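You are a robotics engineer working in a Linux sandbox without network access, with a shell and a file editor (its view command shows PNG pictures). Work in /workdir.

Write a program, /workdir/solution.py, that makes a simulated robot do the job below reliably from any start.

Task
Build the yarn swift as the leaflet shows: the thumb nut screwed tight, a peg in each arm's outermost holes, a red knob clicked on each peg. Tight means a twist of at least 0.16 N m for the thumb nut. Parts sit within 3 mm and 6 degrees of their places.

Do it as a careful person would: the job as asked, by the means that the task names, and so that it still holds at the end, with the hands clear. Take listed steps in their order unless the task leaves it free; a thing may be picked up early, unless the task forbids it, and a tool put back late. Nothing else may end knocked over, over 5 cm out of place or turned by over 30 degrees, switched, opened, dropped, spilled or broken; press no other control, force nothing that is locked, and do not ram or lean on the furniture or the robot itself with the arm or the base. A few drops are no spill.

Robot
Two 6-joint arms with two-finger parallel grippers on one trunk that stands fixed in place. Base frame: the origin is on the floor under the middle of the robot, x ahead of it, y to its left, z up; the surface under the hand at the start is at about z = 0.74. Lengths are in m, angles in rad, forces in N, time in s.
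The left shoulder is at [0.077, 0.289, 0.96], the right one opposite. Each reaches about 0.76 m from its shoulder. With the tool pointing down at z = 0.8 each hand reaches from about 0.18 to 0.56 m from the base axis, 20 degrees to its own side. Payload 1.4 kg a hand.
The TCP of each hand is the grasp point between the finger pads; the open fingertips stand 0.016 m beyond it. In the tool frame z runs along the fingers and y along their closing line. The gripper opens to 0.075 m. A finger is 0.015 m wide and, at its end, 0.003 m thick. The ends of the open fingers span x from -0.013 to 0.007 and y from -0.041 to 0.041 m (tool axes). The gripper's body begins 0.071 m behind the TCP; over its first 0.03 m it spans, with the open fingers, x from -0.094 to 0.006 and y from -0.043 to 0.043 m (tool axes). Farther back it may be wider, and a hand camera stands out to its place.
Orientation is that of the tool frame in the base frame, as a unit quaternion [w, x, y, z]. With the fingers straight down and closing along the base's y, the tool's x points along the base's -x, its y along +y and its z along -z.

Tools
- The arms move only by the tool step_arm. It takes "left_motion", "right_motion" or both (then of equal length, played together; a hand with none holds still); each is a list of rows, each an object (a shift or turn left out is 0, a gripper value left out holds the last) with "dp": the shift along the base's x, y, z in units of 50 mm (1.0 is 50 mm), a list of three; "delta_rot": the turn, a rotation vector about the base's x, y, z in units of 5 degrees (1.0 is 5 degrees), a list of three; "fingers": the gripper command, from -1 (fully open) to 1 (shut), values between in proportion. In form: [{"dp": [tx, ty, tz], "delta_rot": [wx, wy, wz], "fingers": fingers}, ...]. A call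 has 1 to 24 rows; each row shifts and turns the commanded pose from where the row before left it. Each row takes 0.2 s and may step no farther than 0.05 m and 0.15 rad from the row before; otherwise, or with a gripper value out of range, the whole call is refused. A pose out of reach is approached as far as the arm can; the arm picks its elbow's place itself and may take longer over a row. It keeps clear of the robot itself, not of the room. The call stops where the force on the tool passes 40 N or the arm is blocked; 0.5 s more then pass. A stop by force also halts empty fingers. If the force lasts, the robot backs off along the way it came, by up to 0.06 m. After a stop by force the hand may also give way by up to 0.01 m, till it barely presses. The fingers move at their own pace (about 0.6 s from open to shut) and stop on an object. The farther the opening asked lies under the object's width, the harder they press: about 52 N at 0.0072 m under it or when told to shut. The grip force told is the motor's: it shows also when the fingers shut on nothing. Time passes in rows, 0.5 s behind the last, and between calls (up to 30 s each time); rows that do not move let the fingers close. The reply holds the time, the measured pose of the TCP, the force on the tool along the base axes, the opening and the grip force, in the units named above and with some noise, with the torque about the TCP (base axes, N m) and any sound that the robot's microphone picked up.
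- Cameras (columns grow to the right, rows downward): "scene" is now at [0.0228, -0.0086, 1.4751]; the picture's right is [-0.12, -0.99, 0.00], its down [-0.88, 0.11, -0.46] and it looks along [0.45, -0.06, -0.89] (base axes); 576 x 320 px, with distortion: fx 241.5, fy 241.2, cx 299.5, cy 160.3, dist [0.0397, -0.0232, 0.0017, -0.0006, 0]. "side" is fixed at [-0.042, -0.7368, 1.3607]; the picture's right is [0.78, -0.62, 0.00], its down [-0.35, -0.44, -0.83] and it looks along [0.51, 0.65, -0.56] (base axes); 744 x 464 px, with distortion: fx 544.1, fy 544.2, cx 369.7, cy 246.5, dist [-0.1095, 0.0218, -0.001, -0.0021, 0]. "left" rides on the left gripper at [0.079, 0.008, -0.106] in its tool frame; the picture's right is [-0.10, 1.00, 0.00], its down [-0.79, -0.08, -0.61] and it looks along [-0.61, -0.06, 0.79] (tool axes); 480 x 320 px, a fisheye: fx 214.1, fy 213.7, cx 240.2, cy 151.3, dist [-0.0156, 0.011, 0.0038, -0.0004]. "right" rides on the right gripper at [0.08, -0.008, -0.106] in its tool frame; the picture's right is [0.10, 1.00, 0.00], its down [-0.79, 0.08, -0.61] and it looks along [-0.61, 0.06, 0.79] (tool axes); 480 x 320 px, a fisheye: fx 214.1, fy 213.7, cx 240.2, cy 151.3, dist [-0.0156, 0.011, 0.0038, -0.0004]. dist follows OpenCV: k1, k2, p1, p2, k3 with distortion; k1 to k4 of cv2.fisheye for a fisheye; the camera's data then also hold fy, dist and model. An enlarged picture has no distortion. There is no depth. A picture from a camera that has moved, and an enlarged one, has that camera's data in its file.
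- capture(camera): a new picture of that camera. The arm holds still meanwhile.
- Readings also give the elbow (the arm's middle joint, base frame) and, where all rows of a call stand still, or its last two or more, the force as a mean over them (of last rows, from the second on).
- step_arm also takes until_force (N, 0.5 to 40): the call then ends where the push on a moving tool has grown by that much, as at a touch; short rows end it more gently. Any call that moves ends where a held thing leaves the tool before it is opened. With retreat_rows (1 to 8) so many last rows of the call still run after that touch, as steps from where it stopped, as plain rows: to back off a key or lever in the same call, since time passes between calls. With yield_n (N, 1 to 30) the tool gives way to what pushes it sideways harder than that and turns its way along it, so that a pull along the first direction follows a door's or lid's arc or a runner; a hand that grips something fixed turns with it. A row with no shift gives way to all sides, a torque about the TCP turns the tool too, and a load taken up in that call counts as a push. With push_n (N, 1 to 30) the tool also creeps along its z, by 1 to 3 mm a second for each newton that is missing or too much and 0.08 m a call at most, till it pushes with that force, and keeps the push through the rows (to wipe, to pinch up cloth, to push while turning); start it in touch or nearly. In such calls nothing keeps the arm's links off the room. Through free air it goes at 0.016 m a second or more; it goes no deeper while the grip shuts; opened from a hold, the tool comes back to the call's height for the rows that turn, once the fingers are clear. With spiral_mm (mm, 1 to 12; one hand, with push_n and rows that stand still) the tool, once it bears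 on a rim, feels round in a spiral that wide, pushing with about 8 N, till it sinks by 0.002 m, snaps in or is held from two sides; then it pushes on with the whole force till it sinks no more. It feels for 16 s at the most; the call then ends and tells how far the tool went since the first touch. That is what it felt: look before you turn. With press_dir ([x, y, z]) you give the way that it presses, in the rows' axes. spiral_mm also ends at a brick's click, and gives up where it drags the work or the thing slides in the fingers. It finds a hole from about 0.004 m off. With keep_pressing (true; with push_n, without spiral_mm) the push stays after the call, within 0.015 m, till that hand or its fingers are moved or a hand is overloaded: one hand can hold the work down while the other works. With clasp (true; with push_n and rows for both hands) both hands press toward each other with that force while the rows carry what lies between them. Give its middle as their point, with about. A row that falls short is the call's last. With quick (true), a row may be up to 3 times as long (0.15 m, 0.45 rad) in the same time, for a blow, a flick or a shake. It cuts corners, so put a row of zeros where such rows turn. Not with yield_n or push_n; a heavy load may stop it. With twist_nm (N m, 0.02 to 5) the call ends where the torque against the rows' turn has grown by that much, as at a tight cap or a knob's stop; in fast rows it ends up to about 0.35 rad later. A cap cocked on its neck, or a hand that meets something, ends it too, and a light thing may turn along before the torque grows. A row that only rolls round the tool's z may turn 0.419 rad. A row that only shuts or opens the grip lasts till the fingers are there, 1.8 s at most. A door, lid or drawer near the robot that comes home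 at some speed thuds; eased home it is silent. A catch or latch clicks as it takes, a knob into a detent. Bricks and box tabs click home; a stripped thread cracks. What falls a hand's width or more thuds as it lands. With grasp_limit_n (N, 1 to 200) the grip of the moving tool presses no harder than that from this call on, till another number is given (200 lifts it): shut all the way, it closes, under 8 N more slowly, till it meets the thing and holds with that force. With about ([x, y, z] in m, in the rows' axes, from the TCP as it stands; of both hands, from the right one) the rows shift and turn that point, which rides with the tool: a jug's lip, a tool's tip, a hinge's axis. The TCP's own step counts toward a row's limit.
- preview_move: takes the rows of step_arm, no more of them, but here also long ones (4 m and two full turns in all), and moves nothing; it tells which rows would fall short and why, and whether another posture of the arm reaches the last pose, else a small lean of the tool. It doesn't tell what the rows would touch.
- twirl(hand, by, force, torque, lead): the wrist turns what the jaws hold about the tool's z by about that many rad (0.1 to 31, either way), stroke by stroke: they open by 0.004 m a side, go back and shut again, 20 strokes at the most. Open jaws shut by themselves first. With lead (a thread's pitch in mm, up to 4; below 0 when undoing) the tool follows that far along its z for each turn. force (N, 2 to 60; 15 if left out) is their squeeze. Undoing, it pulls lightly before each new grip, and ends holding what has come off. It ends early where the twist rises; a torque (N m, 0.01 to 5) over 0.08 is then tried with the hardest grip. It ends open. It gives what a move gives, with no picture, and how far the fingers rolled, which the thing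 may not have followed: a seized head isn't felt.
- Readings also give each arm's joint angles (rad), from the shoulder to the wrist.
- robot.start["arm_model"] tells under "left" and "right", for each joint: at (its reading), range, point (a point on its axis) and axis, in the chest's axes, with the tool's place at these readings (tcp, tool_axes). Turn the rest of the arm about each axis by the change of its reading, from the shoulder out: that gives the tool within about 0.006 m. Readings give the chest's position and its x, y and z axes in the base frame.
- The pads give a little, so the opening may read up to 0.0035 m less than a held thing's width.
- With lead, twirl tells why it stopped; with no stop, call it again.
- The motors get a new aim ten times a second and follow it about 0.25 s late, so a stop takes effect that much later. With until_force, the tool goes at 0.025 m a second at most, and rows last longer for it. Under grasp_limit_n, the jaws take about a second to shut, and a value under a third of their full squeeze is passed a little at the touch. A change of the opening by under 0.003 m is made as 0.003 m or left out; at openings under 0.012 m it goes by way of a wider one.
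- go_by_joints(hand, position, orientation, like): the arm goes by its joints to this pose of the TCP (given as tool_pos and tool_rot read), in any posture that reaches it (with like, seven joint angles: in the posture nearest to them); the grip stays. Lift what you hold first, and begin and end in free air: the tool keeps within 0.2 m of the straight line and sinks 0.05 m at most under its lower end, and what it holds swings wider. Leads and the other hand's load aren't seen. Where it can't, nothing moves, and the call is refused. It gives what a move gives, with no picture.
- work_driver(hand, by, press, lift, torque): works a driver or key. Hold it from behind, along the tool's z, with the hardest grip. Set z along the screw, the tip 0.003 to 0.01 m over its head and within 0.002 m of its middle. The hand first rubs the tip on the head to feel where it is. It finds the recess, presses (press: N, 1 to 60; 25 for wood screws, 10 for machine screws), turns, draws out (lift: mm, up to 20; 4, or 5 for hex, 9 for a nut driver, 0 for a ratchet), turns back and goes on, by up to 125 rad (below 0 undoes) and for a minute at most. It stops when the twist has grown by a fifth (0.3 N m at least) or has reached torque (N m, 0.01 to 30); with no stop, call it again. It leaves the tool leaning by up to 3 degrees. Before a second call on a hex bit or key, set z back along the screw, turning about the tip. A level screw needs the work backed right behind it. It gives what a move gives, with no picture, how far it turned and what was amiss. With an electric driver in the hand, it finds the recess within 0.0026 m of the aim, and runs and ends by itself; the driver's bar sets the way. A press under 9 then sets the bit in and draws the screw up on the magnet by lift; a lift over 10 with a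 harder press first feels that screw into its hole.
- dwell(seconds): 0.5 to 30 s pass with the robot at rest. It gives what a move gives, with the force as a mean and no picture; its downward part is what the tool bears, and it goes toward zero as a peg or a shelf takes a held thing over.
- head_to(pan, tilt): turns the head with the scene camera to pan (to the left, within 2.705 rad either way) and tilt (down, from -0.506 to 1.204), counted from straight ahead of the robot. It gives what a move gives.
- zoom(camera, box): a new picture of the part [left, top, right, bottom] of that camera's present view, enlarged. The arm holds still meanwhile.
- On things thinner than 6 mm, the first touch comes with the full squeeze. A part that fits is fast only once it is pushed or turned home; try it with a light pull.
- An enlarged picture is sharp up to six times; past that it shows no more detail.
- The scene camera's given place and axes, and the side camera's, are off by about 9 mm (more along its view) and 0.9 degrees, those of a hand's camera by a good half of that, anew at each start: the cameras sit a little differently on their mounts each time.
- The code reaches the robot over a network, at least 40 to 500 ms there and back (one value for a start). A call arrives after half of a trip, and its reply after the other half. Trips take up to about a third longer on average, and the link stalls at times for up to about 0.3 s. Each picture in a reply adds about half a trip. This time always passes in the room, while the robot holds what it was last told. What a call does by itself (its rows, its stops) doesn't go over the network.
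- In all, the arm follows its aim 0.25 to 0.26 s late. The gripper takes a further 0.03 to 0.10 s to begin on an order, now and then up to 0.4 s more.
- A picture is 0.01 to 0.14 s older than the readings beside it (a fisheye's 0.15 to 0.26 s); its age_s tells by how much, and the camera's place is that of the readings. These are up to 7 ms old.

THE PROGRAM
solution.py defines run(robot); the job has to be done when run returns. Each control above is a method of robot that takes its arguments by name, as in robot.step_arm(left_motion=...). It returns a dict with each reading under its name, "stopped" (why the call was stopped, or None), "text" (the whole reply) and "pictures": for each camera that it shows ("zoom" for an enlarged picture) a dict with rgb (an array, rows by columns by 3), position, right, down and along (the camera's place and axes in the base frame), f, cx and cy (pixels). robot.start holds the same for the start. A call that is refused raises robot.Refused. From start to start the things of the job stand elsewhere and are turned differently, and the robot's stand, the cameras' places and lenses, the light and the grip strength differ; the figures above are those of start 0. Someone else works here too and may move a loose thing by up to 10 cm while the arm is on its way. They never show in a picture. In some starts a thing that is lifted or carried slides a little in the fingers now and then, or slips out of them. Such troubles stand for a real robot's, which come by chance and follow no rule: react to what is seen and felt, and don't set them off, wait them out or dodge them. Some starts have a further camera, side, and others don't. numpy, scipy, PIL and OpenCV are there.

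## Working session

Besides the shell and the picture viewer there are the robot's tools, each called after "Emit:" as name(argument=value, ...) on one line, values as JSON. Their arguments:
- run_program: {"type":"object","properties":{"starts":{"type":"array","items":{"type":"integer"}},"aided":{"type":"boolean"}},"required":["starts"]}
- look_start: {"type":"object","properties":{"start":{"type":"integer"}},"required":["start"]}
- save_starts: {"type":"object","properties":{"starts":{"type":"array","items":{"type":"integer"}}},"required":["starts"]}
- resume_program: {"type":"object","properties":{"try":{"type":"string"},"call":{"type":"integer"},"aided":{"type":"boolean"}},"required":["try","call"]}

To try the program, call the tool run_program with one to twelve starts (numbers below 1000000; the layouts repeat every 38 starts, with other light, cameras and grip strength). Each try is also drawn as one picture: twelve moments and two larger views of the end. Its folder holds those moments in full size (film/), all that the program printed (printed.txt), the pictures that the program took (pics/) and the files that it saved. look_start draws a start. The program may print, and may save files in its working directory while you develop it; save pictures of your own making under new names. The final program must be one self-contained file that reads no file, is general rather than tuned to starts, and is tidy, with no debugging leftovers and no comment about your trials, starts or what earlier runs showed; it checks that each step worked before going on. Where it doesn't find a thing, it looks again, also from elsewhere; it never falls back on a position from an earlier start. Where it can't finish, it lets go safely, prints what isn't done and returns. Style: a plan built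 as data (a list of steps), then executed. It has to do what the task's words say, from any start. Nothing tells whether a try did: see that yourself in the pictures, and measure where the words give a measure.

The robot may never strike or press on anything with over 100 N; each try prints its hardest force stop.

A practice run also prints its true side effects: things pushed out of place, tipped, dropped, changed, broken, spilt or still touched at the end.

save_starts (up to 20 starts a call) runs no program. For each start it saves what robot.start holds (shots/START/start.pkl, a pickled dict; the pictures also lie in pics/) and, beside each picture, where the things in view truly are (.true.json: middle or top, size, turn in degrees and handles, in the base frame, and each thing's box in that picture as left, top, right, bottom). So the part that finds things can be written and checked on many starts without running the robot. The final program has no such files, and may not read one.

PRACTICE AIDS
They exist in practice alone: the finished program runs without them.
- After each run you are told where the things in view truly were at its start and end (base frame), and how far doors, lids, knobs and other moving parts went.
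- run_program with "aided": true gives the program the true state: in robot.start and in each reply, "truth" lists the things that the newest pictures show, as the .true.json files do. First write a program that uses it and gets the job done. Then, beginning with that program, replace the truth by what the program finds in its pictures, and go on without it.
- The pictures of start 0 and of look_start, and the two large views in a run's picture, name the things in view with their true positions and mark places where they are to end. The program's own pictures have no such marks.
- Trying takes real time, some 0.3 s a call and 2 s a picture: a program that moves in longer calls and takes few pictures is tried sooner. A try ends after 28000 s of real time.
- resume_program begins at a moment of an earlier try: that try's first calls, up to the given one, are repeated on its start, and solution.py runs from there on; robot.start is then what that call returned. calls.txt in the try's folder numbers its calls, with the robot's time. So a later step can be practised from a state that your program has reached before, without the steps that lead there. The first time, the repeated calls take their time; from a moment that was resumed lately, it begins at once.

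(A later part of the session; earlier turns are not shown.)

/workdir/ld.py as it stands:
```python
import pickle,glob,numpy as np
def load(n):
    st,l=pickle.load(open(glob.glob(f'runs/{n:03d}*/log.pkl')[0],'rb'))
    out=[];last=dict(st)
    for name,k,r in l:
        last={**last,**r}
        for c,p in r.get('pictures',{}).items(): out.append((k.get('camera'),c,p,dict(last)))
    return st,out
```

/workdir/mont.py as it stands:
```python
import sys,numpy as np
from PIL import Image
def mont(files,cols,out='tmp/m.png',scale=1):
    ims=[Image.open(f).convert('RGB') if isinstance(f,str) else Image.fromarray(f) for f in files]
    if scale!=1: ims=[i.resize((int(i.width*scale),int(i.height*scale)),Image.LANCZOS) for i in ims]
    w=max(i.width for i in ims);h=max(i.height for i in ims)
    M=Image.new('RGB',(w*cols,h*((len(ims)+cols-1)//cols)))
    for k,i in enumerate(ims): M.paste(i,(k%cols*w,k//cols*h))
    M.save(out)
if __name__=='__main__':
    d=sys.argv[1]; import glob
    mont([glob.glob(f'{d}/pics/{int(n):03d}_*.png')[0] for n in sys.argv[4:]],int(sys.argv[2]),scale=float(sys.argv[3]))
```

```bash
cd /workdir && cat src/c_vision.py && cat dev.py base.py pre.py
```

```text
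# --------------------------------------------------------------------------- fitting pictures

def features(rgb):
    """Two hues and a lightness, all such that a colour cast cancels in a difference."""
    r, g, b = np.moveaxis(np.log(np.asarray(rgb, np.float32) + 12), -1, 0)
    return np.stack([r - g, 0.7 * (b - g), 0.15 * (r + g + b)], -1)


PALETTE = features(list(COLOURS.values()))


class View:
    """One picture with its lens."""

    def __init__(self, picture):
        self.rgb = np.asarray(picture["rgb"], np.float32)
        self.smooth = cv2.GaussianBlur(self.rgb, (0, 0), 0.7)
        self.features = features(self.smooth)
        self.f = np.array([picture["f"], picture.get("fy", picture["f"])])
        self.centre = np.array([picture["cx"], picture["cy"]]) - PIXEL_MIDDLE
        self.size = np.array(self.rgb.shape[1::-1])
        self.dist, self.fisheye = picture.get("dist"), picture.get("model") == "fisheye"
        axes = np.column_stack([picture["right"], picture["down"], picture["along"]])
        self.T = pose(picture["position"], Rotation.from_matrix(axes).as_matrix())

    def project(self, P):
        """Pixels of points given in the camera's axes."""
        xy, z, k = P[..., :2], P[..., 2:], self.dist
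        if self.fisheye:
            r = np.linalg.norm(xy, axis=-1, keepdims=True) + 1e-12
            t = np.arctan2(r, z)
            xy = xy / r * t * np.polyval([k[3], k[2], k[1], k[0], 1], t * t)
        else:
            xy = xy / np.maximum(z, 1e-4)
            if k is not None:
                r = np.minimum((xy ** 2).sum(-1, keepdims=True), 2.5)
                x, y = xy[..., :1], xy[..., 1:]
                xy = xy * np.polyval([k[4], k[1], k[0], 1], r) + np.concatenate(
                    [2 * k[2] * x * y + k[3] * (r + 2 * x * x),
                     k[2] * (r + 2 * y * y) + 2 * k[3] * x * y], -1)
        return xy * self.f + self.centre

    def rays(self, uv):
        """Directions, in the camera's axes, that pixels look along."""
        xy = ((np.asarray(uv, float) - self.centre) / self.f).reshape(-1, 1, 2)
        if self.dist is not None:
            lens = cv2.fisheye if self.fisheye else cv2
            xy = lens.undistortPoints(xy, np.eye(3), np.array(self.dist, float))
        return unit(np.c_[xy.reshape(-1, 2), np.ones(len(xy))])

    def shows(self, uv, margin=3):
        inside = ((uv > margin) & (uv < self.size - 1 - margin)).all(-1)
        if self.fisheye:
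            inside &= np.linalg.norm(uv - self.centre, axis=-1) < 0.48 * self.size[0] - margin
        return inside


PIXEL_MIDDLE = 0.0


def read(image, uv):
    return cv2.remap(image, uv.astype(np.float32), None, cv2.INTER_LINEAR,
                     borderMode=cv2.BORDER_REPLICATE)


def cast(placed, rays):
    """Depth, stuff and body of the first solid on each ray from the camera."""
    depth = np.full(len(rays), np.inf)
    stuff, owner = np.full(len(rays), STUFF.index("unknown")), np.full(len(rays), -1)
    for index, (body, M) in enumerate(placed):
        origin, local = inv(M)[:3, 3], rays @ M[:3, :3]
        for solid in body.solids:
            d = solid.hit(origin, local)
            nearer = d < depth
            depth[nearer], stuff[nearer], owner[nearer] = d[nearer], solid.stuff, index
    return depth, stuff, owner


class Outline:
    """Points on the edges that a view should show, with the contrast expected across each."""

    def __init__(self, view, placed, only=None, step=4.0):
        found = [np.zeros((0, 8))]
        for index, (body, M) in enumerate(placed):
            if only is None or body in only:
                found += [self._contour(view, solid, M, index, step) for solid in body.solids]
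        found = np.vstack(found)
        P, out, owner, stuff = found[:, :3], found[:, 3:6], found[:, 6].astype(int), found[:, 7]
        far = np.linalg.norm(P, axis=1)
        aside = out * far[:, None] / view.f[0]
        depth, seen, whose = (a.reshape(4, -1) for a in cast(
            placed, unit(np.vstack([P + k * aside for k in (-2.0, -0.6, 0.6, 3.0)]))))
        contrast = PALETTE[seen[2]] - PALETTE[seen[1]]
        keep = ((seen[0] == stuff) & (seen[1] == stuff) & (whose[1] == owner)
                & (np.abs(depth[1] - far) < 0.008) & (depth[2] > far - 0.003)
                & (seen[2] == seen[3]) & (seen[2] != STUFF.index("unknown"))
                & (np.linalg.norm(contrast, axis=1) > 0.12))
        self.P, self.out, self.owner = P[keep], out[keep], owner[keep]
        self.contrast = contrast[keep] / (contrast[keep] ** 2).sum(1, keepdims=True)
        self.uv = view.project(self.P)
        along = view.project(self.P + 1e-5 * np.cross(self.out, unit(self.P))) - self.uv
        normal = unit(along[:, ::-1] * [1, -1])
        across = ((view.project(self.P + 1e-5 * self.out) - self.uv) * normal).sum(1) / 1e-5
        self.normal, self.scale = normal * np.sign(across)[:, None], np.abs(across)

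    @staticmethod
    def _contour(view, solid, M, index, step):
        origin = inv(M)[:3, 3]
        a, b, n, m = solid.pieces.transpose(1, 0, 2)
        rim = (((a - origin) * n).sum(1) > 0) != (((a - origin) * m).sum(1) > 0)
        if solid.stuff == STUFF.index("hole"):
            rim = (np.abs(n[:, 2] - m[:, 2]) > 0.5) & (np.abs(a[:, 2] - origin[2])
                                                       < np.abs(solid.centre[2] - origin[2]))
        a, b, outward = apply(M, a[rim]), apply(M, b[rim]), (n + m)[rim]
        ua, ub = view.project(a), view.project(b)
        length = np.linalg.norm(ub - ua, axis=1) * (view.shows(ua, -20) | view.shows(ub, -20))
        length = np.cumsum(np.minimum(length, 100) * (a[:, 2] > 0.01))
        if not len(length) or length[-1] < step:
            return np.zeros((0, 8))
        marks = np.arange(step / 2, length[-1], step)
        k = np.searchsorted(length, marks)
        t = (length[k] - marks) / np.diff(np.r_[0, length])[k]
        P = b[k] + t[:, None] * (a - b)[k]
        out = unit(np.cross((b - a)[k], P))
        if solid.stuff == STUFF.index("hole"):
            outward = outward * [1, 1, 0]
        out *= np.sign((out * (outward[k] @ M[:3, :3].T)).sum(1))[:, None]
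        rows = np.c_[P, out, np.full(len(P), index), np.full(len(P), solid.stuff)]
        return rows[view.shows(view.project(P))]

    def likeness(self, change):
        """How well changes of colour, one row for each point, agree with the expected ones."""
        wanted = self.contrast[:, None]
        share = (change * wanted).sum(-1)
        amiss = np.sqrt(np.maximum((change ** 2).sum(-1) * (wanted ** 2).sum(-1) - share ** 2, 0))
        return share - 0.5 * amiss

    def measure(self, view, reach):
        """How many pixels outward each edge truly lies, and whether it was found."""
        s = np.arange(-reach - 3, reach + 4)
        profile = read(view.features, self.uv[:, None] + s[:, None] * self.normal[:, None])
        like = self.likeness(profile[:, 4:] - profile[:, :-4])
        peak = (like[:, 1:-1] >= like[:, :-2]) & (like[:, 1:-1] >= like[:, 2:])
        like, s = like[:, 1:-1] * peak, s[3:-3]
        best = (np.minimum(like, 0.8) * np.exp(-0.6 * (s / reach) ** 2)).argmax(1)
        offset, found = s[best].astype(float), like[np.arange(len(best)), best] > 0.25
        fine = np.arange(-2.5, 2.6, 0.5)
        for _ in range(2):
            colour = read(view.smooth, self.uv[:, None]
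                          + (offset[:, None] + fine)[..., None] * self.normal[:, None])
            inner, outer = colour[:, :2].mean(1, keepdims=True), colour[:, -2:].mean(1, keepdims=True)
            share = ((colour - inner) * (outer - inner)).sum(-1) / (((outer - inner) ** 2).sum(-1) + 1)
            offset += np.clip(5.5 * (0.5 - np.clip(share, 0, 1).mean(1)), -1, 1)
        return offset, found

    def scan(self, view, motions, width):
        """Mean likeness of the outline after each of many motions in the camera's axes."""
        if not len(self.P):
            return np.zeros(len(motions))
        uv = view.project(np.einsum("mij,nj->nmi", motions[:, :3, :3], self.P) + motions[:, :3, 3])
        blurred = cv2.GaussianBlur(view.features, (0, 0), 0.5 * width)
        aside = width * self.normal[:, None]
        like = self.likeness(read(blurred, uv + aside) - read(blurred, uv - aside))
        return (np.clip(like, 0, 0.8) * view.shows(uv)).mean(0)


class Sight:
    """Pictures from one standing camera, whose pose C in the room is known to within cov.

    mount is the camera's pose in the tool's frame, where carried bodies are given.
    """

    def __init__(self, views, C, cov, mount=None):
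        self.views, self.C, self.cov, self.mount = list(views), C, cov, mount

    def frame(self, body):
        return inv(self.mount if body.carried else self.C)

    def place(self, bodies):
        return [(body, self.frame(body) @ body.T) for body in bodies]

    def ground(self, view, uv, z):
        """Where the rays of pixels meet the level z."""
        rays = view.rays(uv) @ self.C[:3, :3].T
        return self.C[:3, 3] + rays * ((z - self.C[2, 3]) / np.minimum(rays[:, 2:], -0.05))

    def aim(self, bodies, span):
        """Turns the camera to where the room's edges agree best with the first view."""
        view = self.views[0]
        for span, count in ((span, 15), (span / 5, 7)):
            outline = Outline(view, self.place(bodies), [b for b in bodies if not b.carried], 9)
            grid = np.linspace(-span, span, count)
            turns = list(itertools.product(grid, grid, np.linspace(-span, span, 5) * 0.7))
            motions = np.array([pose(R=turn(w)) for w in turns])
            score = outline.scan(view, motions, max(2.0, view.f[0] * (grid[1] - grid[0]) * 0.7))
            self.C = self.C @ inv(motions[score.argmax()])

    def seek(self, body, bodies, poses, width=2.5, view=0):
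        """Moves a body to the best of many poses near its own; gives that pose's score."""
        outline = Outline(self.views[view], self.place(bodies), [body], 5)
        frame = self.frame(body)
        score = outline.scan(self.views[view], frame @ np.array(poses) @ inv(frame @ body.T), width)
        body.T = poses[int(score.argmax())]
        return score.max()

    def fit(self, bodies, free=(), reaches=(10, 6, 4, 3, 3), camera=True, only=None, start=None):
        """Adjusts the camera and the free bodies, each held to its prior, to the edges seen."""
        movers = list(free)
        priors = [self.C if start is None else start] + [b.T for b in movers]
        weights = [np.linalg.inv(c) for c in [self.cov if camera else np.eye(6) * 1e-14]
                   + [b.cov for b in movers]]
        for reach in reaches:
            placed = self.place(bodies)
            rows, offsets, owners, shown = [np.zeros((0, 6 * len(priors)))], [[]], [[]], [[]]
            for view in self.views:
                outline = Outline(view, placed, only, 3.0 if view.fisheye else 5.0)
                if len(outline.P):
                    closer = 1.0 if view is self.views[0] or reach < 4 else 1.5
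                    offset, found = outline.measure(view, int(reach * closer))
                    rows.append(self._slopes(outline, placed, movers)[found])
                    offsets.append(offset[found])
                    owners.append(outline.owner[found])
                    shown.append(outline.owner)
            J, r = np.vstack(rows), np.concatenate(offsets)
            drift = np.concatenate([untwist(inv(T0) @ T) for T0, T in
                                    zip(priors, [self.C] + [b.T for b in movers])])
            prior = np.zeros((len(drift), len(drift)))
            for k, w in enumerate(weights):
                prior[6 * k:6 * k + 6, 6 * k:6 * k + 6] = w
            d = np.zeros(len(drift))
            for width in np.array([1.0, 0.7, 0.5, 0.4, 0.3, 0.25]) * reach:
                w = 0.5 / (1 + ((r - J @ d) / width) ** 2) ** 2
                H = J.T @ (J * w[:, None]) + prior
                d = np.linalg.solve(H, J.T @ (w * r) - prior @ drift)
            self.C = self.C @ twist(d[:6])
            for k, body in enumerate(movers, 1):
                body.T = body.T @ twist(d[6 * k:6 * k + 6])
        agree = np.concatenate(owners)[np.abs(r - J @ d) < 1.3]
        shown, posterior = np.concatenate(shown), np.linalg.inv(H)
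        for index, body in enumerate(bodies):
            if only is None or body in only:
                body.seen = int((shown == index).sum())
                body.support = (agree == index).sum() / max(body.seen, 1)
        if camera:
            self.doubt = posterior[:6, :6]
        for k, body in enumerate(movers, 1):
            body.doubt = posterior[6 * k:6 * k + 6, 6 * k:6 * k + 6]
        return len(agree) / max(len(shown), 1)

    @staticmethod
    def _slopes(outline, placed, movers):
        """Pixels that each edge point moves outward for each motion of camera and bodies."""
        g = outline.out * outline.scale[:, None]
        J = np.zeros((len(g), 6 + 6 * len(movers)))
        for index, (body, M) in enumerate(placed):
            mine = outline.owner == index
            P, G = outline.P[mine], g[mine]
            if not body.carried:
                J[mine, :6] = -np.c_[G, np.cross(P, G)]
            if body in movers:
                k = 6 + 6 * movers.index(body)
                J[mine, k:k + 6] = np.c_[G @ M[:3, :3], np.cross(P - M[:3, 3], G) @ M[:3, :3]]
        return J
import glob,pickle,time,json
for _f in sorted(glob.glob('/workdir/src/[a-c]_*.py')): exec(compile(open(_f).read(),_f,'exec'))
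from mont import mont
from ld import load
np.set_printoptions(precision=2, suppress=True, linewidth=200)
def q2T(d,h):
    q=d[h+'_tool_rot']; return pose(d[h+'_tool_pos'],Rotation.from_quat([*q[1:],q[0]]).as_matrix())
def truth_bodies(truth):
    out=[]
    for t in truth:
        if 'yaw' not in t: continue
        c=np.array(t['centre']); n=t['name']; yaw=t['yaw']*DEG
        k={'swift foot':'foot','cross foot':'cross foot','swift spacer':'spacer','thrust washer':'washer','thumb nut':'nut','swift peg':'peg','peg knob':'knob'}.get(n)
        if n=='swift arm': k='upper arm' if t['tilt']>90 else 'lower arm'
        if k: out.append(Body(k,flat(c[0],c[1],c[2]-t['size'][2]/2,yaw),spread([3,3,.5],[.3,.3,3])))
    w=[b for b in out if b.kind=='washer'][0]
    o=np.array([w.p[0]+.01,w.p[1]-.19,.749])
    out=[b for b in out if b.kind!='foot']
    return [Body('board',flat(*o)),Body('foot',flat(*o,-45*DEG))]+out
def hand_bodies(g):
    return [Body('finger+',pose((0,g/2,0)),carried=True),Body('finger-',pose((0,-g/2,0)),carried=True),Body('palm',pose(),carried=True)]
def overlay(s,bodies,k=0,scale=2,reach=3,crop=None,step=4):
    v=s.views[k]; im=cv2.resize(v.rgb.astype(np.uint8),None,fx=scale,fy=scale,interpolation=cv2.INTER_CUBIC)
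    o=Outline(v,s.place(bodies),None,step)
    if len(o.P):
        off,ok=o.measure(v,reach)
        for uv,d,f in zip(o.uv,off,ok):
            u,w=((uv+0.5)*scale-0.5).round().astype(int)
            im[max(w-(scale>1),0):w+1,max(u-(scale>1),0):u+1]=(0,0,255) if f and abs(d)<1.3 else (255,0,255)
    if crop: im=im[crop[1]*scale:crop[3]*scale,crop[0]*scale:crop[2]*scale]
    return im
def fmt(T): d=untwist(T); return '%s mm %s deg'%(np.round(d[:3]*1000,1),np.round(d[3:]/DEG,2))
def all_truth(s):
    th={}
    for f in glob.glob(f'shots/{s}/pics/*.true.json'):
        for t in json.load(open(f))['things']:
            if 'centre' in t: th[(t['name'],tuple(t['centre']))]=t
    return list(th.values())
import numpy as np, pickle, cv2
from scipy.spatial.transform import Rotation as Rot
np.set_printoptions(precision=4, suppress=True, linewidth=200)
def q2R(q): return Rot.from_quat([q[1],q[2],q[3],q[0]]).as_matrix()
def R2q(R):
    x,y,z,w=Rot.from_matrix(R).as_quat(); return [w,x,y,z]
DOWN=np.diag([-1.,1,-1])
def Rz(a): return Rot.from_euler('z',a,degrees=True).as_matrix()
def Ry(a): return Rot.from_euler('y',a,degrees=True).as_matrix()
def Rx(a): return Rot.from_euler('x',a,degrees=True).as_matrix()
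class X:
    def __init__(s,robot):
        s.r=robot; s.last=robot.start; s.log=[]
    def pose(s,h): return np.array(s.last[h+'_tool_pos']), q2R(s.last[h+'_tool_rot'])
    def call(s,name,**k):
        r=getattr(s.r,name)(**k); s.last={**s.last,**r}; s.log.append((name,k,r)); return r
    def rows(s,dp,w,step=0.04,astep=0.12,f=None,n=None):
        n=n or int(max(1,np.ceil(np.linalg.norm(dp)/step),np.ceil(np.linalg.norm(w)/astep)))
        row={'dp':(np.array(dp)/n/0.05).tolist(),'delta_rot':(np.degrees(w)/n/5).tolist()}
        if f is not None: row['fingers']=f
        return [dict(row) for _ in range(n)]
    def rel(s,h,dp,w=(0,0,0),f=None,step=0.04,n=None,**k):
        rows=s.rows(dp,w,step=step,f=f,n=n)
        for i in range(0,len(rows),24):
            r=s.call('step_arm',**{h+'_motion':rows[i:i+24]},**k)
        return r
    def go(s,h,p,R=None,f=None,it=1,**k):
        for i in range(it):
            p0,R0=s.pose(h)
            w=Rot.from_matrix(R@R0.T).as_rotvec() if R is not None else np.zeros(3)
            r=s.rel(h,np.array(p)-p0,w,f=f,**k)
            p1,R1=s.pose(h)
            print(h,'go',np.array(p),'err mm',np.round((p1-p)*1000,1),'deg',np.round(np.degrees(Rot.from_matrix(R1@R.T).as_rotvec()),2) if R is not None else '', 'F',r[h+'_force'],r['stopped'],list(r['pictures']),r['time_s'])
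        return r
    def save(s): pickle.dump((s.r.start,s.log),open('log.pkl','wb'))
def proj(c,P):
    P=np.atleast_2d(P)-c['position']; x=P@c['right'];y=P@c['down'];z=P@c['along']
    if c.get('model')=='fisheye':
        r=np.hypot(x,y)+1e-12;t=np.arctan2(r,z);k=c['dist'];d=t*(1+k[0]*t**2+k[1]*t**4+k[2]*t**6+k[3]*t**8)/r;x=x*d;y=y*d
    else:
        x=x/z;y=y/z
        if 'dist' in c:
            k=c['dist'];r=x*x+y*y;g=1+k[0]*r+k[1]*r*r+k[4]*r**3
            x,y=x*g+2*k[2]*x*y+k[3]*(r+2*x*x),y*g+k[2]*(r+2*y*y)+2*k[3]*x*y
    return np.c_[c['f']*x+c['cx'],c.get('fy',c['f'])*y+c['cy']]
def zoomat(x,cam,P,mag=6):
    c=x.cams[cam]; u,v=proj(c,P)[0]; H,W=c['rgb'].shape[:2]; w,h=W/mag/2,H/mag/2
    u=np.clip(u,w,W-w);v=np.clip(v,h,H-h)
    return x.call('zoom',camera=cam,box=[int(u-w),int(v-h),int(u+w),int(v+h)])
def cap(x,cam):
    r=x.call('capture',camera=cam); x.__dict__.setdefault('cams',{})[cam]=r['pictures'][cam]; return r
def truth(r,name): return [t for t in r['truth'] if t['name']==name]
import numpy as np, pickle, cv2
from scipy.spatial.transform import Rotation as Rot
np.set_printoptions(precision=4, suppress=True, linewidth=200)
def q2R(q): return Rot.from_quat([q[1],q[2],q[3],q[0]]).as_matrix()
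def R2q(R):
    x,y,z,w=Rot.from_matrix(R).as_quat(); return [w,x,y,z]
DOWN=np.diag([-1.,1,-1])
def Rz(a): return Rot.from_euler('z',a,degrees=True).as_matrix()
def Ry(a): return Rot.from_euler('y',a,degrees=True).as_matrix()
def Rx(a): return Rot.from_euler('x',a,degrees=True).as_matrix()
class X:
    def __init__(s,robot):
        s.r=robot; s.last=robot.start; s.log=[]
    def pose(s,h): return np.array(s.last[h+'_tool_pos']), q2R(s.last[h+'_tool_rot'])
    def call(s,name,**k):
        r=getattr(s.r,name)(**k); s.last={**s.last,**r}; s.log.append((name,k,r)); return r
    def rows(s,dp,w,step=0.04,astep=0.12,f=None,n=None):
        n=n or int(max(1,np.ceil(np.linalg.norm(dp)/step),np.ceil(np.linalg.norm(w)/astep)))
        row={'dp':(np.array(dp)/n/0.05).tolist(),'delta_rot':(np.degrees(w)/n/5).tolist()}
        if f is not None: row['fingers']=f
        return [dict(row) for _ in range(n)]
    def rel(s,h,dp,w=(0,0,0),f=None,step=0.04,n=None,**k):
        rows=s.rows(dp,w,step=step,f=f,n=n)
        for i in range(0,len(rows),24):
            r=s.call('step_arm',**{h+'_motion':rows[i:i+24]},**k)
        return r
    def go(s,h,p,R=None,f=None,it=1,**k):
        for i in range(it):
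            p0,R0=s.pose(h)
            w=Rot.from_matrix(R@R0.T).as_rotvec() if R is not None else np.zeros(3)
            r=s.rel(h,np.array(p)-p0,w,f=f,**k)
            p1,R1=s.pose(h)
            print(h,'go',np.array(p),'err mm',np.round((p1-p)*1000,1),'deg',np.round(np.degrees(Rot.from_matrix(R1@R.T).as_rotvec()),2) if R is not None else '', 'F',r[h+'_force'],r['stopped'],list(r['pictures']),r['time_s'])
        return r
    def save(s): pickle.dump((s.r.start,s.log),open('log.pkl','wb'))
def proj(c,P):
    P=np.atleast_2d(P)-c['position']; x=P@c['right'];y=P@c['down'];z=P@c['along']
    if c.get('model')=='fisheye':
        r=np.hypot(x,y)+1e-12;t=np.arctan2(r,z);k=c['dist'];d=t*(1+k[0]*t**2+k[1]*t**4+k[2]*t**6+k[3]*t**8)/r;x=x*d;y=y*d
    else:
        x=x/z;y=y/z
        if 'dist' in c:
            k=c['dist'];r=x*x+y*y;g=1+k[0]*r+k[1]*r*r+k[4]*r**3
            x,y=x*g+2*k[2]*x*y+k[3]*(r+2*x*x),y*g+k[2]*(r+2*y*y)+2*k[3]*x*y
    return np.c_[c['f']*x+c['cx'],c.get('fy',c['f'])*y+c['cy']]
def zoomat(x,cam,P,mag=6):
    c=x.cams[cam]; u,v=proj(c,P)[0]; H,W=c['rgb'].shape[:2]; w,h=W/mag/2,H/mag/2
    u=np.clip(u,w,W-w);v=np.clip(v,h,H-h)
    return x.call('zoom',camera=cam,box=[int(u-w),int(v-h),int(u+w),int(v+h)])
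def cap(x,cam):
    r=x.call('capture',camera=cam); x.__dict__.setdefault('cams',{})[cam]=r['pictures'][cam]; return r
def truth(r,name): return [t for t in r['truth'] if t['name']==name]
def rod(a,t):
    K=np.array([[0,-a[2],a[1]],[a[2],0,-a[0]],[-a[1],a[0],0]]); return np.eye(3)+np.sin(t)*K+(1-np.cos(t))*K@K
class Kin:
    def __init__(s,m,chest):
        k=[0,1,3,4,5,6]
        s.at=np.array(m['at'])[k]; s.rng=np.array(m['range'])[k]; s.pt=np.array(m['point'])[k]+chest
        s.ax=np.array(m['axis'])[k]; s.ax/=np.linalg.norm(s.ax,axis=1)[:,None]
        s.tcp=np.array(m['tcp'])+chest; s.R=Rot.from_matrix(np.array(m['tool_axes']).T).as_matrix()
    def fk(s,q,full=False):
        R=np.eye(3);t=np.zeros(3);A=[];P=[]
        for i in range(6):
            A.append(R@s.ax[i]);P.append(R@s.pt[i]+t)
            Q=rod(s.ax[i],q[i]-s.at[i]); t=R@(s.pt[i]-Q@s.pt[i])+t; R=R@Q
        p=R@s.tcp+t; A=np.array(A);P=np.array(P)
        J=np.vstack([np.cross(A,p-P).T,A.T])
        return (p,R@s.R,J,P) if full else (p,R@s.R,J)
    def ik(s,p,R,q=None):
        q=s.at.copy() if q is None else q.copy()
        for i in range(60):
            p0,R0,J=s.fk(q); e=np.r_[p-p0,Rot.from_matrix(R@R0.T).as_rotvec()]
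            if np.abs(e).max()<1e-4: break
            d=J.T@np.linalg.solve(J@J.T+1e-4*np.eye(6),e); d*=min(1,0.4/np.abs(d).max())
            q=q+d; q[2]=max(q[2],0.03)
        ok=np.abs(e).max()<1e-3
        return q,(np.minimum(q-s.rng[:,0],s.rng[:,1]-q) if ok else -np.ones(6))
IDX=[0,1,3,4,5,6]
class C:
    def __init__(s,x,h):
        s.x=x;s.h=h;s.K=Kin(x.r.start['arm_model'][h],np.array(x.r.start['chest position']));s.p,s.R=x.pose(h);s.q=s.K.ik(s.p,s.R)[0]
    def send(s,qs,**k):
        rows=[]
        for q in qs:
            p,R,_=s.K.fk(q); rows.append({'dp':((p-s.p)/0.05).tolist(),'delta_rot':(np.degrees(Rot.from_matrix(R@s.R.T).as_rotvec())/5).tolist()}); s.p,s.R,s.q=p,R,q
        return s.x.call('step_arm',**{s.h+'_motion':rows},**k)
    def meas(s): return s.K.ik(*s.x.pose(s.h),s.q)[0]
    def line(s,q):
        n=int(np.ceil(np.abs(q-s.q).max()/0.06))+1; return [s.q+(q-s.q)*(i+1)/n for i in range(n)]
DB=np.array([8,28,19,24,20,20])*1e-3
```

View /workdir/start0/pics/000_side.png

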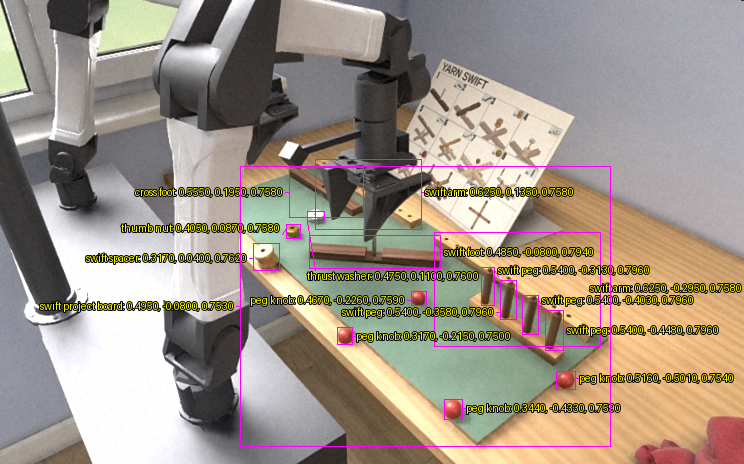

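```bash
cd /workdir && cat t3.py t4.py t2.py mont.py ld.py && ls runs runs/010*/pics runs/005*/pics && cat shots/0/pics/000_side.true.json | head -c 3000
```

```text
from dev import *
from t2 import groups
import sys
R={}
ims=[]
for run in (5,10):
    st,o=load(run)
    for c,d,ps in groups(o):
        B=truth_bodies(all_truth(7))
        vs=[View(p) for p in ps]
        if c in('side','scene'):
            if run==10: continue
            s=Sight(vs,vs[0].T,spread(10,1)); s.aim(B,3*DEG)
        else:
            T=q2T(d,c); mount=inv(T)@vs[0].T
            B+=hand_bodies(d[c+'_opening'])
            s=Sight(vs,vs[0].T,spread(15,5),mount); s.aim(B,8*DEG)
        only=[b for b in B if not b.carried]
        s.fit(B,reaches=(14,10,6,4),only=only)
        for b in only: b.cov=spread([.5,.5,.1],[.05,.05,.5])
        q=s.fit(B,free=only[1:],reaches=(6,4,4,3),only=only)
        for v in vs[1:]:
            pl=s.place(B); ol=Outline(v,pl,only,2)
            if not len(ol.P): continue
            off,ok=ol.measure(v,7)
            for i in np.flatnonzero(ok):
                b,M=pl[ol.owner[i]]; p=apply(inv(M),ol.P[i])*1000; n=ol.out[i]@M[:3,:3]
                if b.kind in('spacer','washer','nut','peg','knob'): key=(b.kind,int(round(np.hypot(*p[:2]))),int(p[2]//3*3), int(round(n[2]*1.4)))
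                elif b.kind=='foot' and p[2]>19: key=('bolt',int(p[2]//20*20),int(round(n[2]*1.4)))
                elif b.kind=='board': key=('board',int(round(p[0])) if abs(n[0])>abs(n[1]) else 'y%d'%round(p[1]),int(round(p[2])))
                elif abs(p[1])<6 and abs(p[0])<170 and abs(abs(p[0])-15)>2 and abs(abs(p[0])-125)>0.05: key=(b.kind,'hole',int(abs(p[0])>10),int(round(n[2]*1.4)))
                else: key=(b.kind,'side' if abs(n[1])>abs(n[0]) else 'x%d'%round(abs(p[0])),int(round(p[2]/9)*9))
                R.setdefault(key,[]).append(off[i]/ol.scale[i]*1000)
        if c not in('side','scene') and run==5: ims+=[overlay(s,B,k,1,step=3) for k in range(1,len(vs))][:1]
last=None
for k in sorted(R,key=str):
    if len(R[k])>=8:
        if k[0]!=last: print('\n',k[0],end=': '); last=k[0]
        print('%s %.2f(%d)'%(str(k[1:]).replace(' ',''),np.median(R[k]),len(R[k])),end='; ')
mont(ims,3)
from dev import *
from scipy.optimize import least_squares
st,o=load(10)
data=[]
for k in (1,3,5,7):
    c,_,p,d=o[k]; v=View(p); T=q2T(d,'left'); mount=inv(T)@v.T
    f=v.features; green=f[...,0]<-0.06; lum=v.smooth.mean(-1)
    dark=((lum<135)&(np.abs(f[...,0])<0.12)&(lum<118)&(f[...,0]>-0.075)).astype(np.uint8)
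    dark=cv2.morphologyEx((lum<115).astype(np.uint8),cv2.MORPH_OPEN,np.ones((3,3)))
    cs=cv2.findContours(dark,cv2.RETR_LIST,cv2.CHAIN_APPROX_NONE)[0]
    pts=np.vstack([c[:,0] for c in cs if len(c)>200]).astype(float)
    g=cv2.GaussianBlur(lum,(0,0),1.5); gy,gx=np.gradient(g); i=pts.astype(int); n=unit(np.c_[gx[i[:,1],i[:,0]],gy[i[:,1],i[:,0]]])
    s=np.arange(-3,3.1,.5); prof=read(lum,pts[:,None]+s[:,None]*n[:,None]); sh=(prof-prof[:,:1])/(prof[:,-1:]-prof[:,:1]+1e-6)
    pts=pts+n*(6.5*(0.5-np.clip(sh,0,1).mean(1)))[:,None]
    out=read(f,(pts+5*n)[:,None])[:,0]
    ok=(out[:,0]<-0.1)&(pts[:,1]<345)&(pts[:,0]>6)&(pts[:,0]<474)&(prof[:,-1]-prof[:,0]>40)
    data.append((v,mount,d['left_opening'],pts[ok][::2])); print(ok.sum())
def shape(a):
    return [([(6.0,a[0]),(6.0,a[1]),(a[2],a[1]),(a[2],a[0])],16.0),
            ([(6.5,a[3]),(6.5,a[4]),(a[5],a[4]*0.6),(a[5],a[3])],a[6]),
            ([(7.0,a[7]),(7.0,a[8]),(a[9],12.0),(a[9],a[7])],-66.0)]
def sd(poly,P):
    h=ConvexHull(poly); return (P@h.equations[:,:2].T+h.equations[:,2]).max(1)
def res(a):
    F=shape(a[6:]); r=[]
    for v,mount,g,P in data:
        M=inv(mount@twist(np.r_[a[:3]*MM,a[3:6]*DEG])); D=[]
        for side in(1,-1):
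            for i in (0,1):
                c=np.array([(x,side*(y+g*500),z) for lv,z in F[i:i+2] for x,y in lv])*MM
                D.append(sd(v.project(apply(M,c)),P))
        r.append(np.min(D,0))
    return np.r_[np.concatenate(r),a[3:6]/0.5*3,(a[6:]-a0[6:])*0.1]
a0=np.array([0,0,0,0,0,0, 0,2,-3,0.7,7,-13,-5,2.5,27,-65.])
r=least_squares(res,a0,loss='soft_l1',f_scale=0.7); print(r.x,np.std(r.fun),np.median(np.abs(r.fun))); print(shape(np.round(r.x[6:],2).tolist()))
from dev import *
import dev
def groups(o):
    G=[]
    for c,k,p,d in o:
        if k!='zoom': G.append((c,d,[p]))
        else: G[-1][2].append(p)
    return G
if __name__=='__main__':
  for run in (5,10):
    st,o=load(run)
    for c,d,ps in groups(o):
        if c in('scene',): continue
        B=truth_bodies(all_truth(7))
        vs=[View(p) for p in ps]
        if c=='side':
            s=Sight(vs,vs[0].T,spread(10,1)); s.aim(B,3*DEG)
        else:
            T=q2T(d,c); mount=inv(T)@vs[0].T
            B+=hand_bodies(d[c+'_opening'])
            s=Sight(vs,vs[0].T,spread(15,5),mount); s.aim(B,8*DEG)
        q=s.fit(B,reaches=(14,10,6,4,3,3),only=[b for b in B if not b.carried])
        if c=='side': print(c,round(q,2),fmt(inv(vs[0].T)@s.C)); continue
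        Tt=s.C@inv(mount)
        print(c,round(q,2),T[:3,3]*1000,'true-read',(Tt-T)[:3,3]*1000,rotvec(Tt[:3,:3]@T[:3,:3].T)/DEG,'sd',np.sqrt(np.diag(s.doubt))*np.r_[[1000]*3,[57]*3])
import sys,numpy as np
from PIL import Image
def mont(files,cols,out='tmp/m.png',scale=1):
    ims=[Image.open(f).convert('RGB') if isinstance(f,str) else Image.fromarray(f) for f in files]
    if scale!=1: ims=[i.resize((int(i.width*scale),int(i.height*scale)),Image.LANCZOS) for i in ims]
    w=max(i.width for i in ims);h=max(i.height for i in ims)
    M=Image.new('RGB',(w*cols,h*((len(ims)+cols-1)//cols)))
    for k,i in enumerate(ims): M.paste(i,(k%cols*w,k//cols*h))
    M.save(out)
if __name__=='__main__':
    d=sys.argv[1]; import glob
    mont([glob.glob(f'{d}/pics/{int(n):03d}_*.png')[0] for n in sys.argv[4:]],int(sys.argv[2]),scale=float(sys.argv[3]))
import pickle,glob,numpy as np
def load(n):
    st,l=pickle.load(open(glob.glob(f'runs/{n:03d}*/log.pkl')[0],'rb'))
    out=[];last=dict(st)
    for name,k,r in l:
        last={**last,**r}
        for c,p in r.get('pictures',{}).items(): out.append((k.get('camera'),c,p,dict(last)))
    return st,out
runs:
002_start0
003_start0
004_start7
005_start7
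006_start7
007_start7
008_start7
009_start7
010_start7
011_start7

runs/005_start7/pics:
000_left.json
000_left.png
000_right.json
000_right.png
000_scene.json
000_scene.png
000_side.json
000_side.png
005_scene.json
005_scene.png
006_side.json
006_side.png
007_zoom.json
007_zoom.png
008_zoom.json
008_zoom.png
009_zoom.json
009_zoom.png
010_zoom.json
010_zoom.png
011_zoom.json
011_zoom.png
012_zoom.json
012_zoom.png
013_zoom.json
013_zoom.png
014_zoom.json
014_zoom.png
015_zoom.json
015_zoom.png
016_zoom.json
016_zoom.png
017_zoom.json
017_zoom.png
019_zoom.json
019_zoom.png
022_left.json
022_left.png
023_zoom.json
023_zoom.png
028_left.json
028_left.png
029_zoom.json
029_zoom.png
034_left.json
034_left.png
035_zoom.json
035_zoom.png
036_zoom.json
036_zoom.png
041_right.json
041_right.png
042_zoom.json
042_zoom.png
043_zoom.json
043_zoom.png
047_left.json
047_left.png
048_zoom.json
048_zoom.png

runs/010_start7/pics:
000_left.json
000_left.png
000_right.json
000_right.png
000_scene.json
000_scene.png
000_side.json
000_side.png
007_left.json
007_left.png
008_zoom.json
008_zoom.png
011_left.json
011_left.png
012_zoom.json
012_zoom.png
014_left.json
014_left.png
015_zoom.json
015_zoom.png
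018_left.json
018_left.png
019_zoom.json
019_zoom.png
024_side.json
024_side.png
025_zoom.json
025_zoom.png
029_side.json
029_side.png
030_zoom.json
030_zoom.png
{"time_s": 0.0, "things": [{"name": "cross foot", "centre": [0.555, 0.195, 0.758], "size": [0.25, 0.03, 0.018], "yaw": -88.0, "tilt": 180, "foot_top_z": [0.749, 0.767], "box": [289, 167, 363, 217]}, {"name": "swift spacer", "centre": [0.317, 0.04, 0.762], "size": [0.04, 0.04, 0.034], "yaw": -148.0, "tilt": 15, "foot_top_z": [0.738, 0.785], "box": [253, 243, 279, 270]}, {"name": "thrust washer", "centre": [0.475, 0.11, 0.76], "size": [0.034, 0.034, 0.006], "yaw": -90.0, "tilt": 0, "foot_top_z": [0.757, 0.763], "box": [307, 211, 324, 221]}, {"name": "swift arm", "centre": [0.625, 0.135, 0.758], "size": [0.36, 0.03, 0.018], "yaw": -90.0, "tilt": 0, "foot_top_z": [0.749, 0.767], "box": [315, 159, 421, 229]}, {"name": "swift arm", "centre": [0.625, -0.295, 0.758], "size": [0.36, 0.03, 0.018], "yaw": -90.0, "tilt": 180, "foot_top_z": [0.749, 0.767], "box": [434, 232, 600, 346]}, {"name": "swift peg", "centre": [0.54, -0.313, 0.796], "size": [0.014, 0.014, 0.089], "yaw": -90.0, "tilt": 0, "foot_top_z": [0.752, 0.841], "box": [481, 267, 494, 305]}, {"name": "swift peg", "centre": [0.54, -0.358, 0.796], "size": [0.014, 0.014, 0.089], "yaw": -90.0, "tilt": 0, "foot_top_z": [0.752, 0.841], "box": [500, 280, 516, 319]}, {"name": "swift peg", "centre": [0.54, -0.403, 0.796], "size": [0.014, 0.014, 0.089], "yaw": -90.0, "tilt": 0, "foot_top_z": [0.752, 0.841], "box": [522, 295, 538, 334]}, {"name": "swift peg", "centre": [0.54, -0.448, 0.796], "size": [0.014, 0.014, 0.089], "yaw": -90.0, "tilt": 0, "foot_top_z": [0.752, 0.841], "box": [545, 310, 563, 350]}, {"name": "thumb nut", "centre": [0.405, 0.087, 0.758], "size": [0.028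, 0.028, 0.019], "yaw": 165.0, "tilt": 0, "foot_top_z": [0.749, 0.768], "box": [286, 224, 300, 238]}, {"name": "peg knob", "centre": [0.516, -0.501, 0.754], "size": [0.024, 0.024, 0.02], "yaw": -147.0, "tilt": 28, "foot_top_z": [0.738, 0.771], "box": [556, 371, 575, 389]}, {"name": "peg knob", "centre": [0.467, -0.226, 0.759], "size": [0.024, 0.024, 0.02], "yaw": 30.0, "tilt": 0, "foot_top_z": [0.749, 0.769], "box": [411, 291, 426, 305]}, {"name": "peg knob", "centre": [0.344, -0.433, 0.759], "size": [0.024, 0.024, 0.02], "yaw": -117.0, "tilt": 0, "foot_top_z": [0.749, 0.769], "box": [444, 399, 462, 419]}, {"name": "peg knob", "centre": [0.317, -0.215, 0.75], "size": [0.024, 0.024, 0.02], "yaw": 20.0, "tilt": 0, "foot_top_z": [0.74, 0.76], "box": [337, 327, 352, 344]}, {"name": "swift foot", "centre": [0.485, -0.08, 0.794], "size": [0.25, 0.03, 0.09], "yaw": -45.0, "tilt": 0, "foot_top_z": [0.749, 0.839], "box": [309, 235, 440, 268]}, {"name": "swift project board", "centre": [0.495, -0.08, 0.753], "size": [0.82, 0.32, 0.027], "yaw": -90.0, "tilt": 0, "foot_top_z": [0.74, 0.767], "box": [240, 166, 610, 446]}]}
```

```bash
cd /workdir && python3 mont.py runs/005_start7 3 1 22 23 28 29 34 35 36 41 42 43 47 48 && cp tmp/m.png tmp/m1.png && python3 mont.py runs/010_start7 4 1 7 11 14 18 8 12 15 19 && cp tmp/m.png tmp/m2.png
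```

```text
(no output)
```

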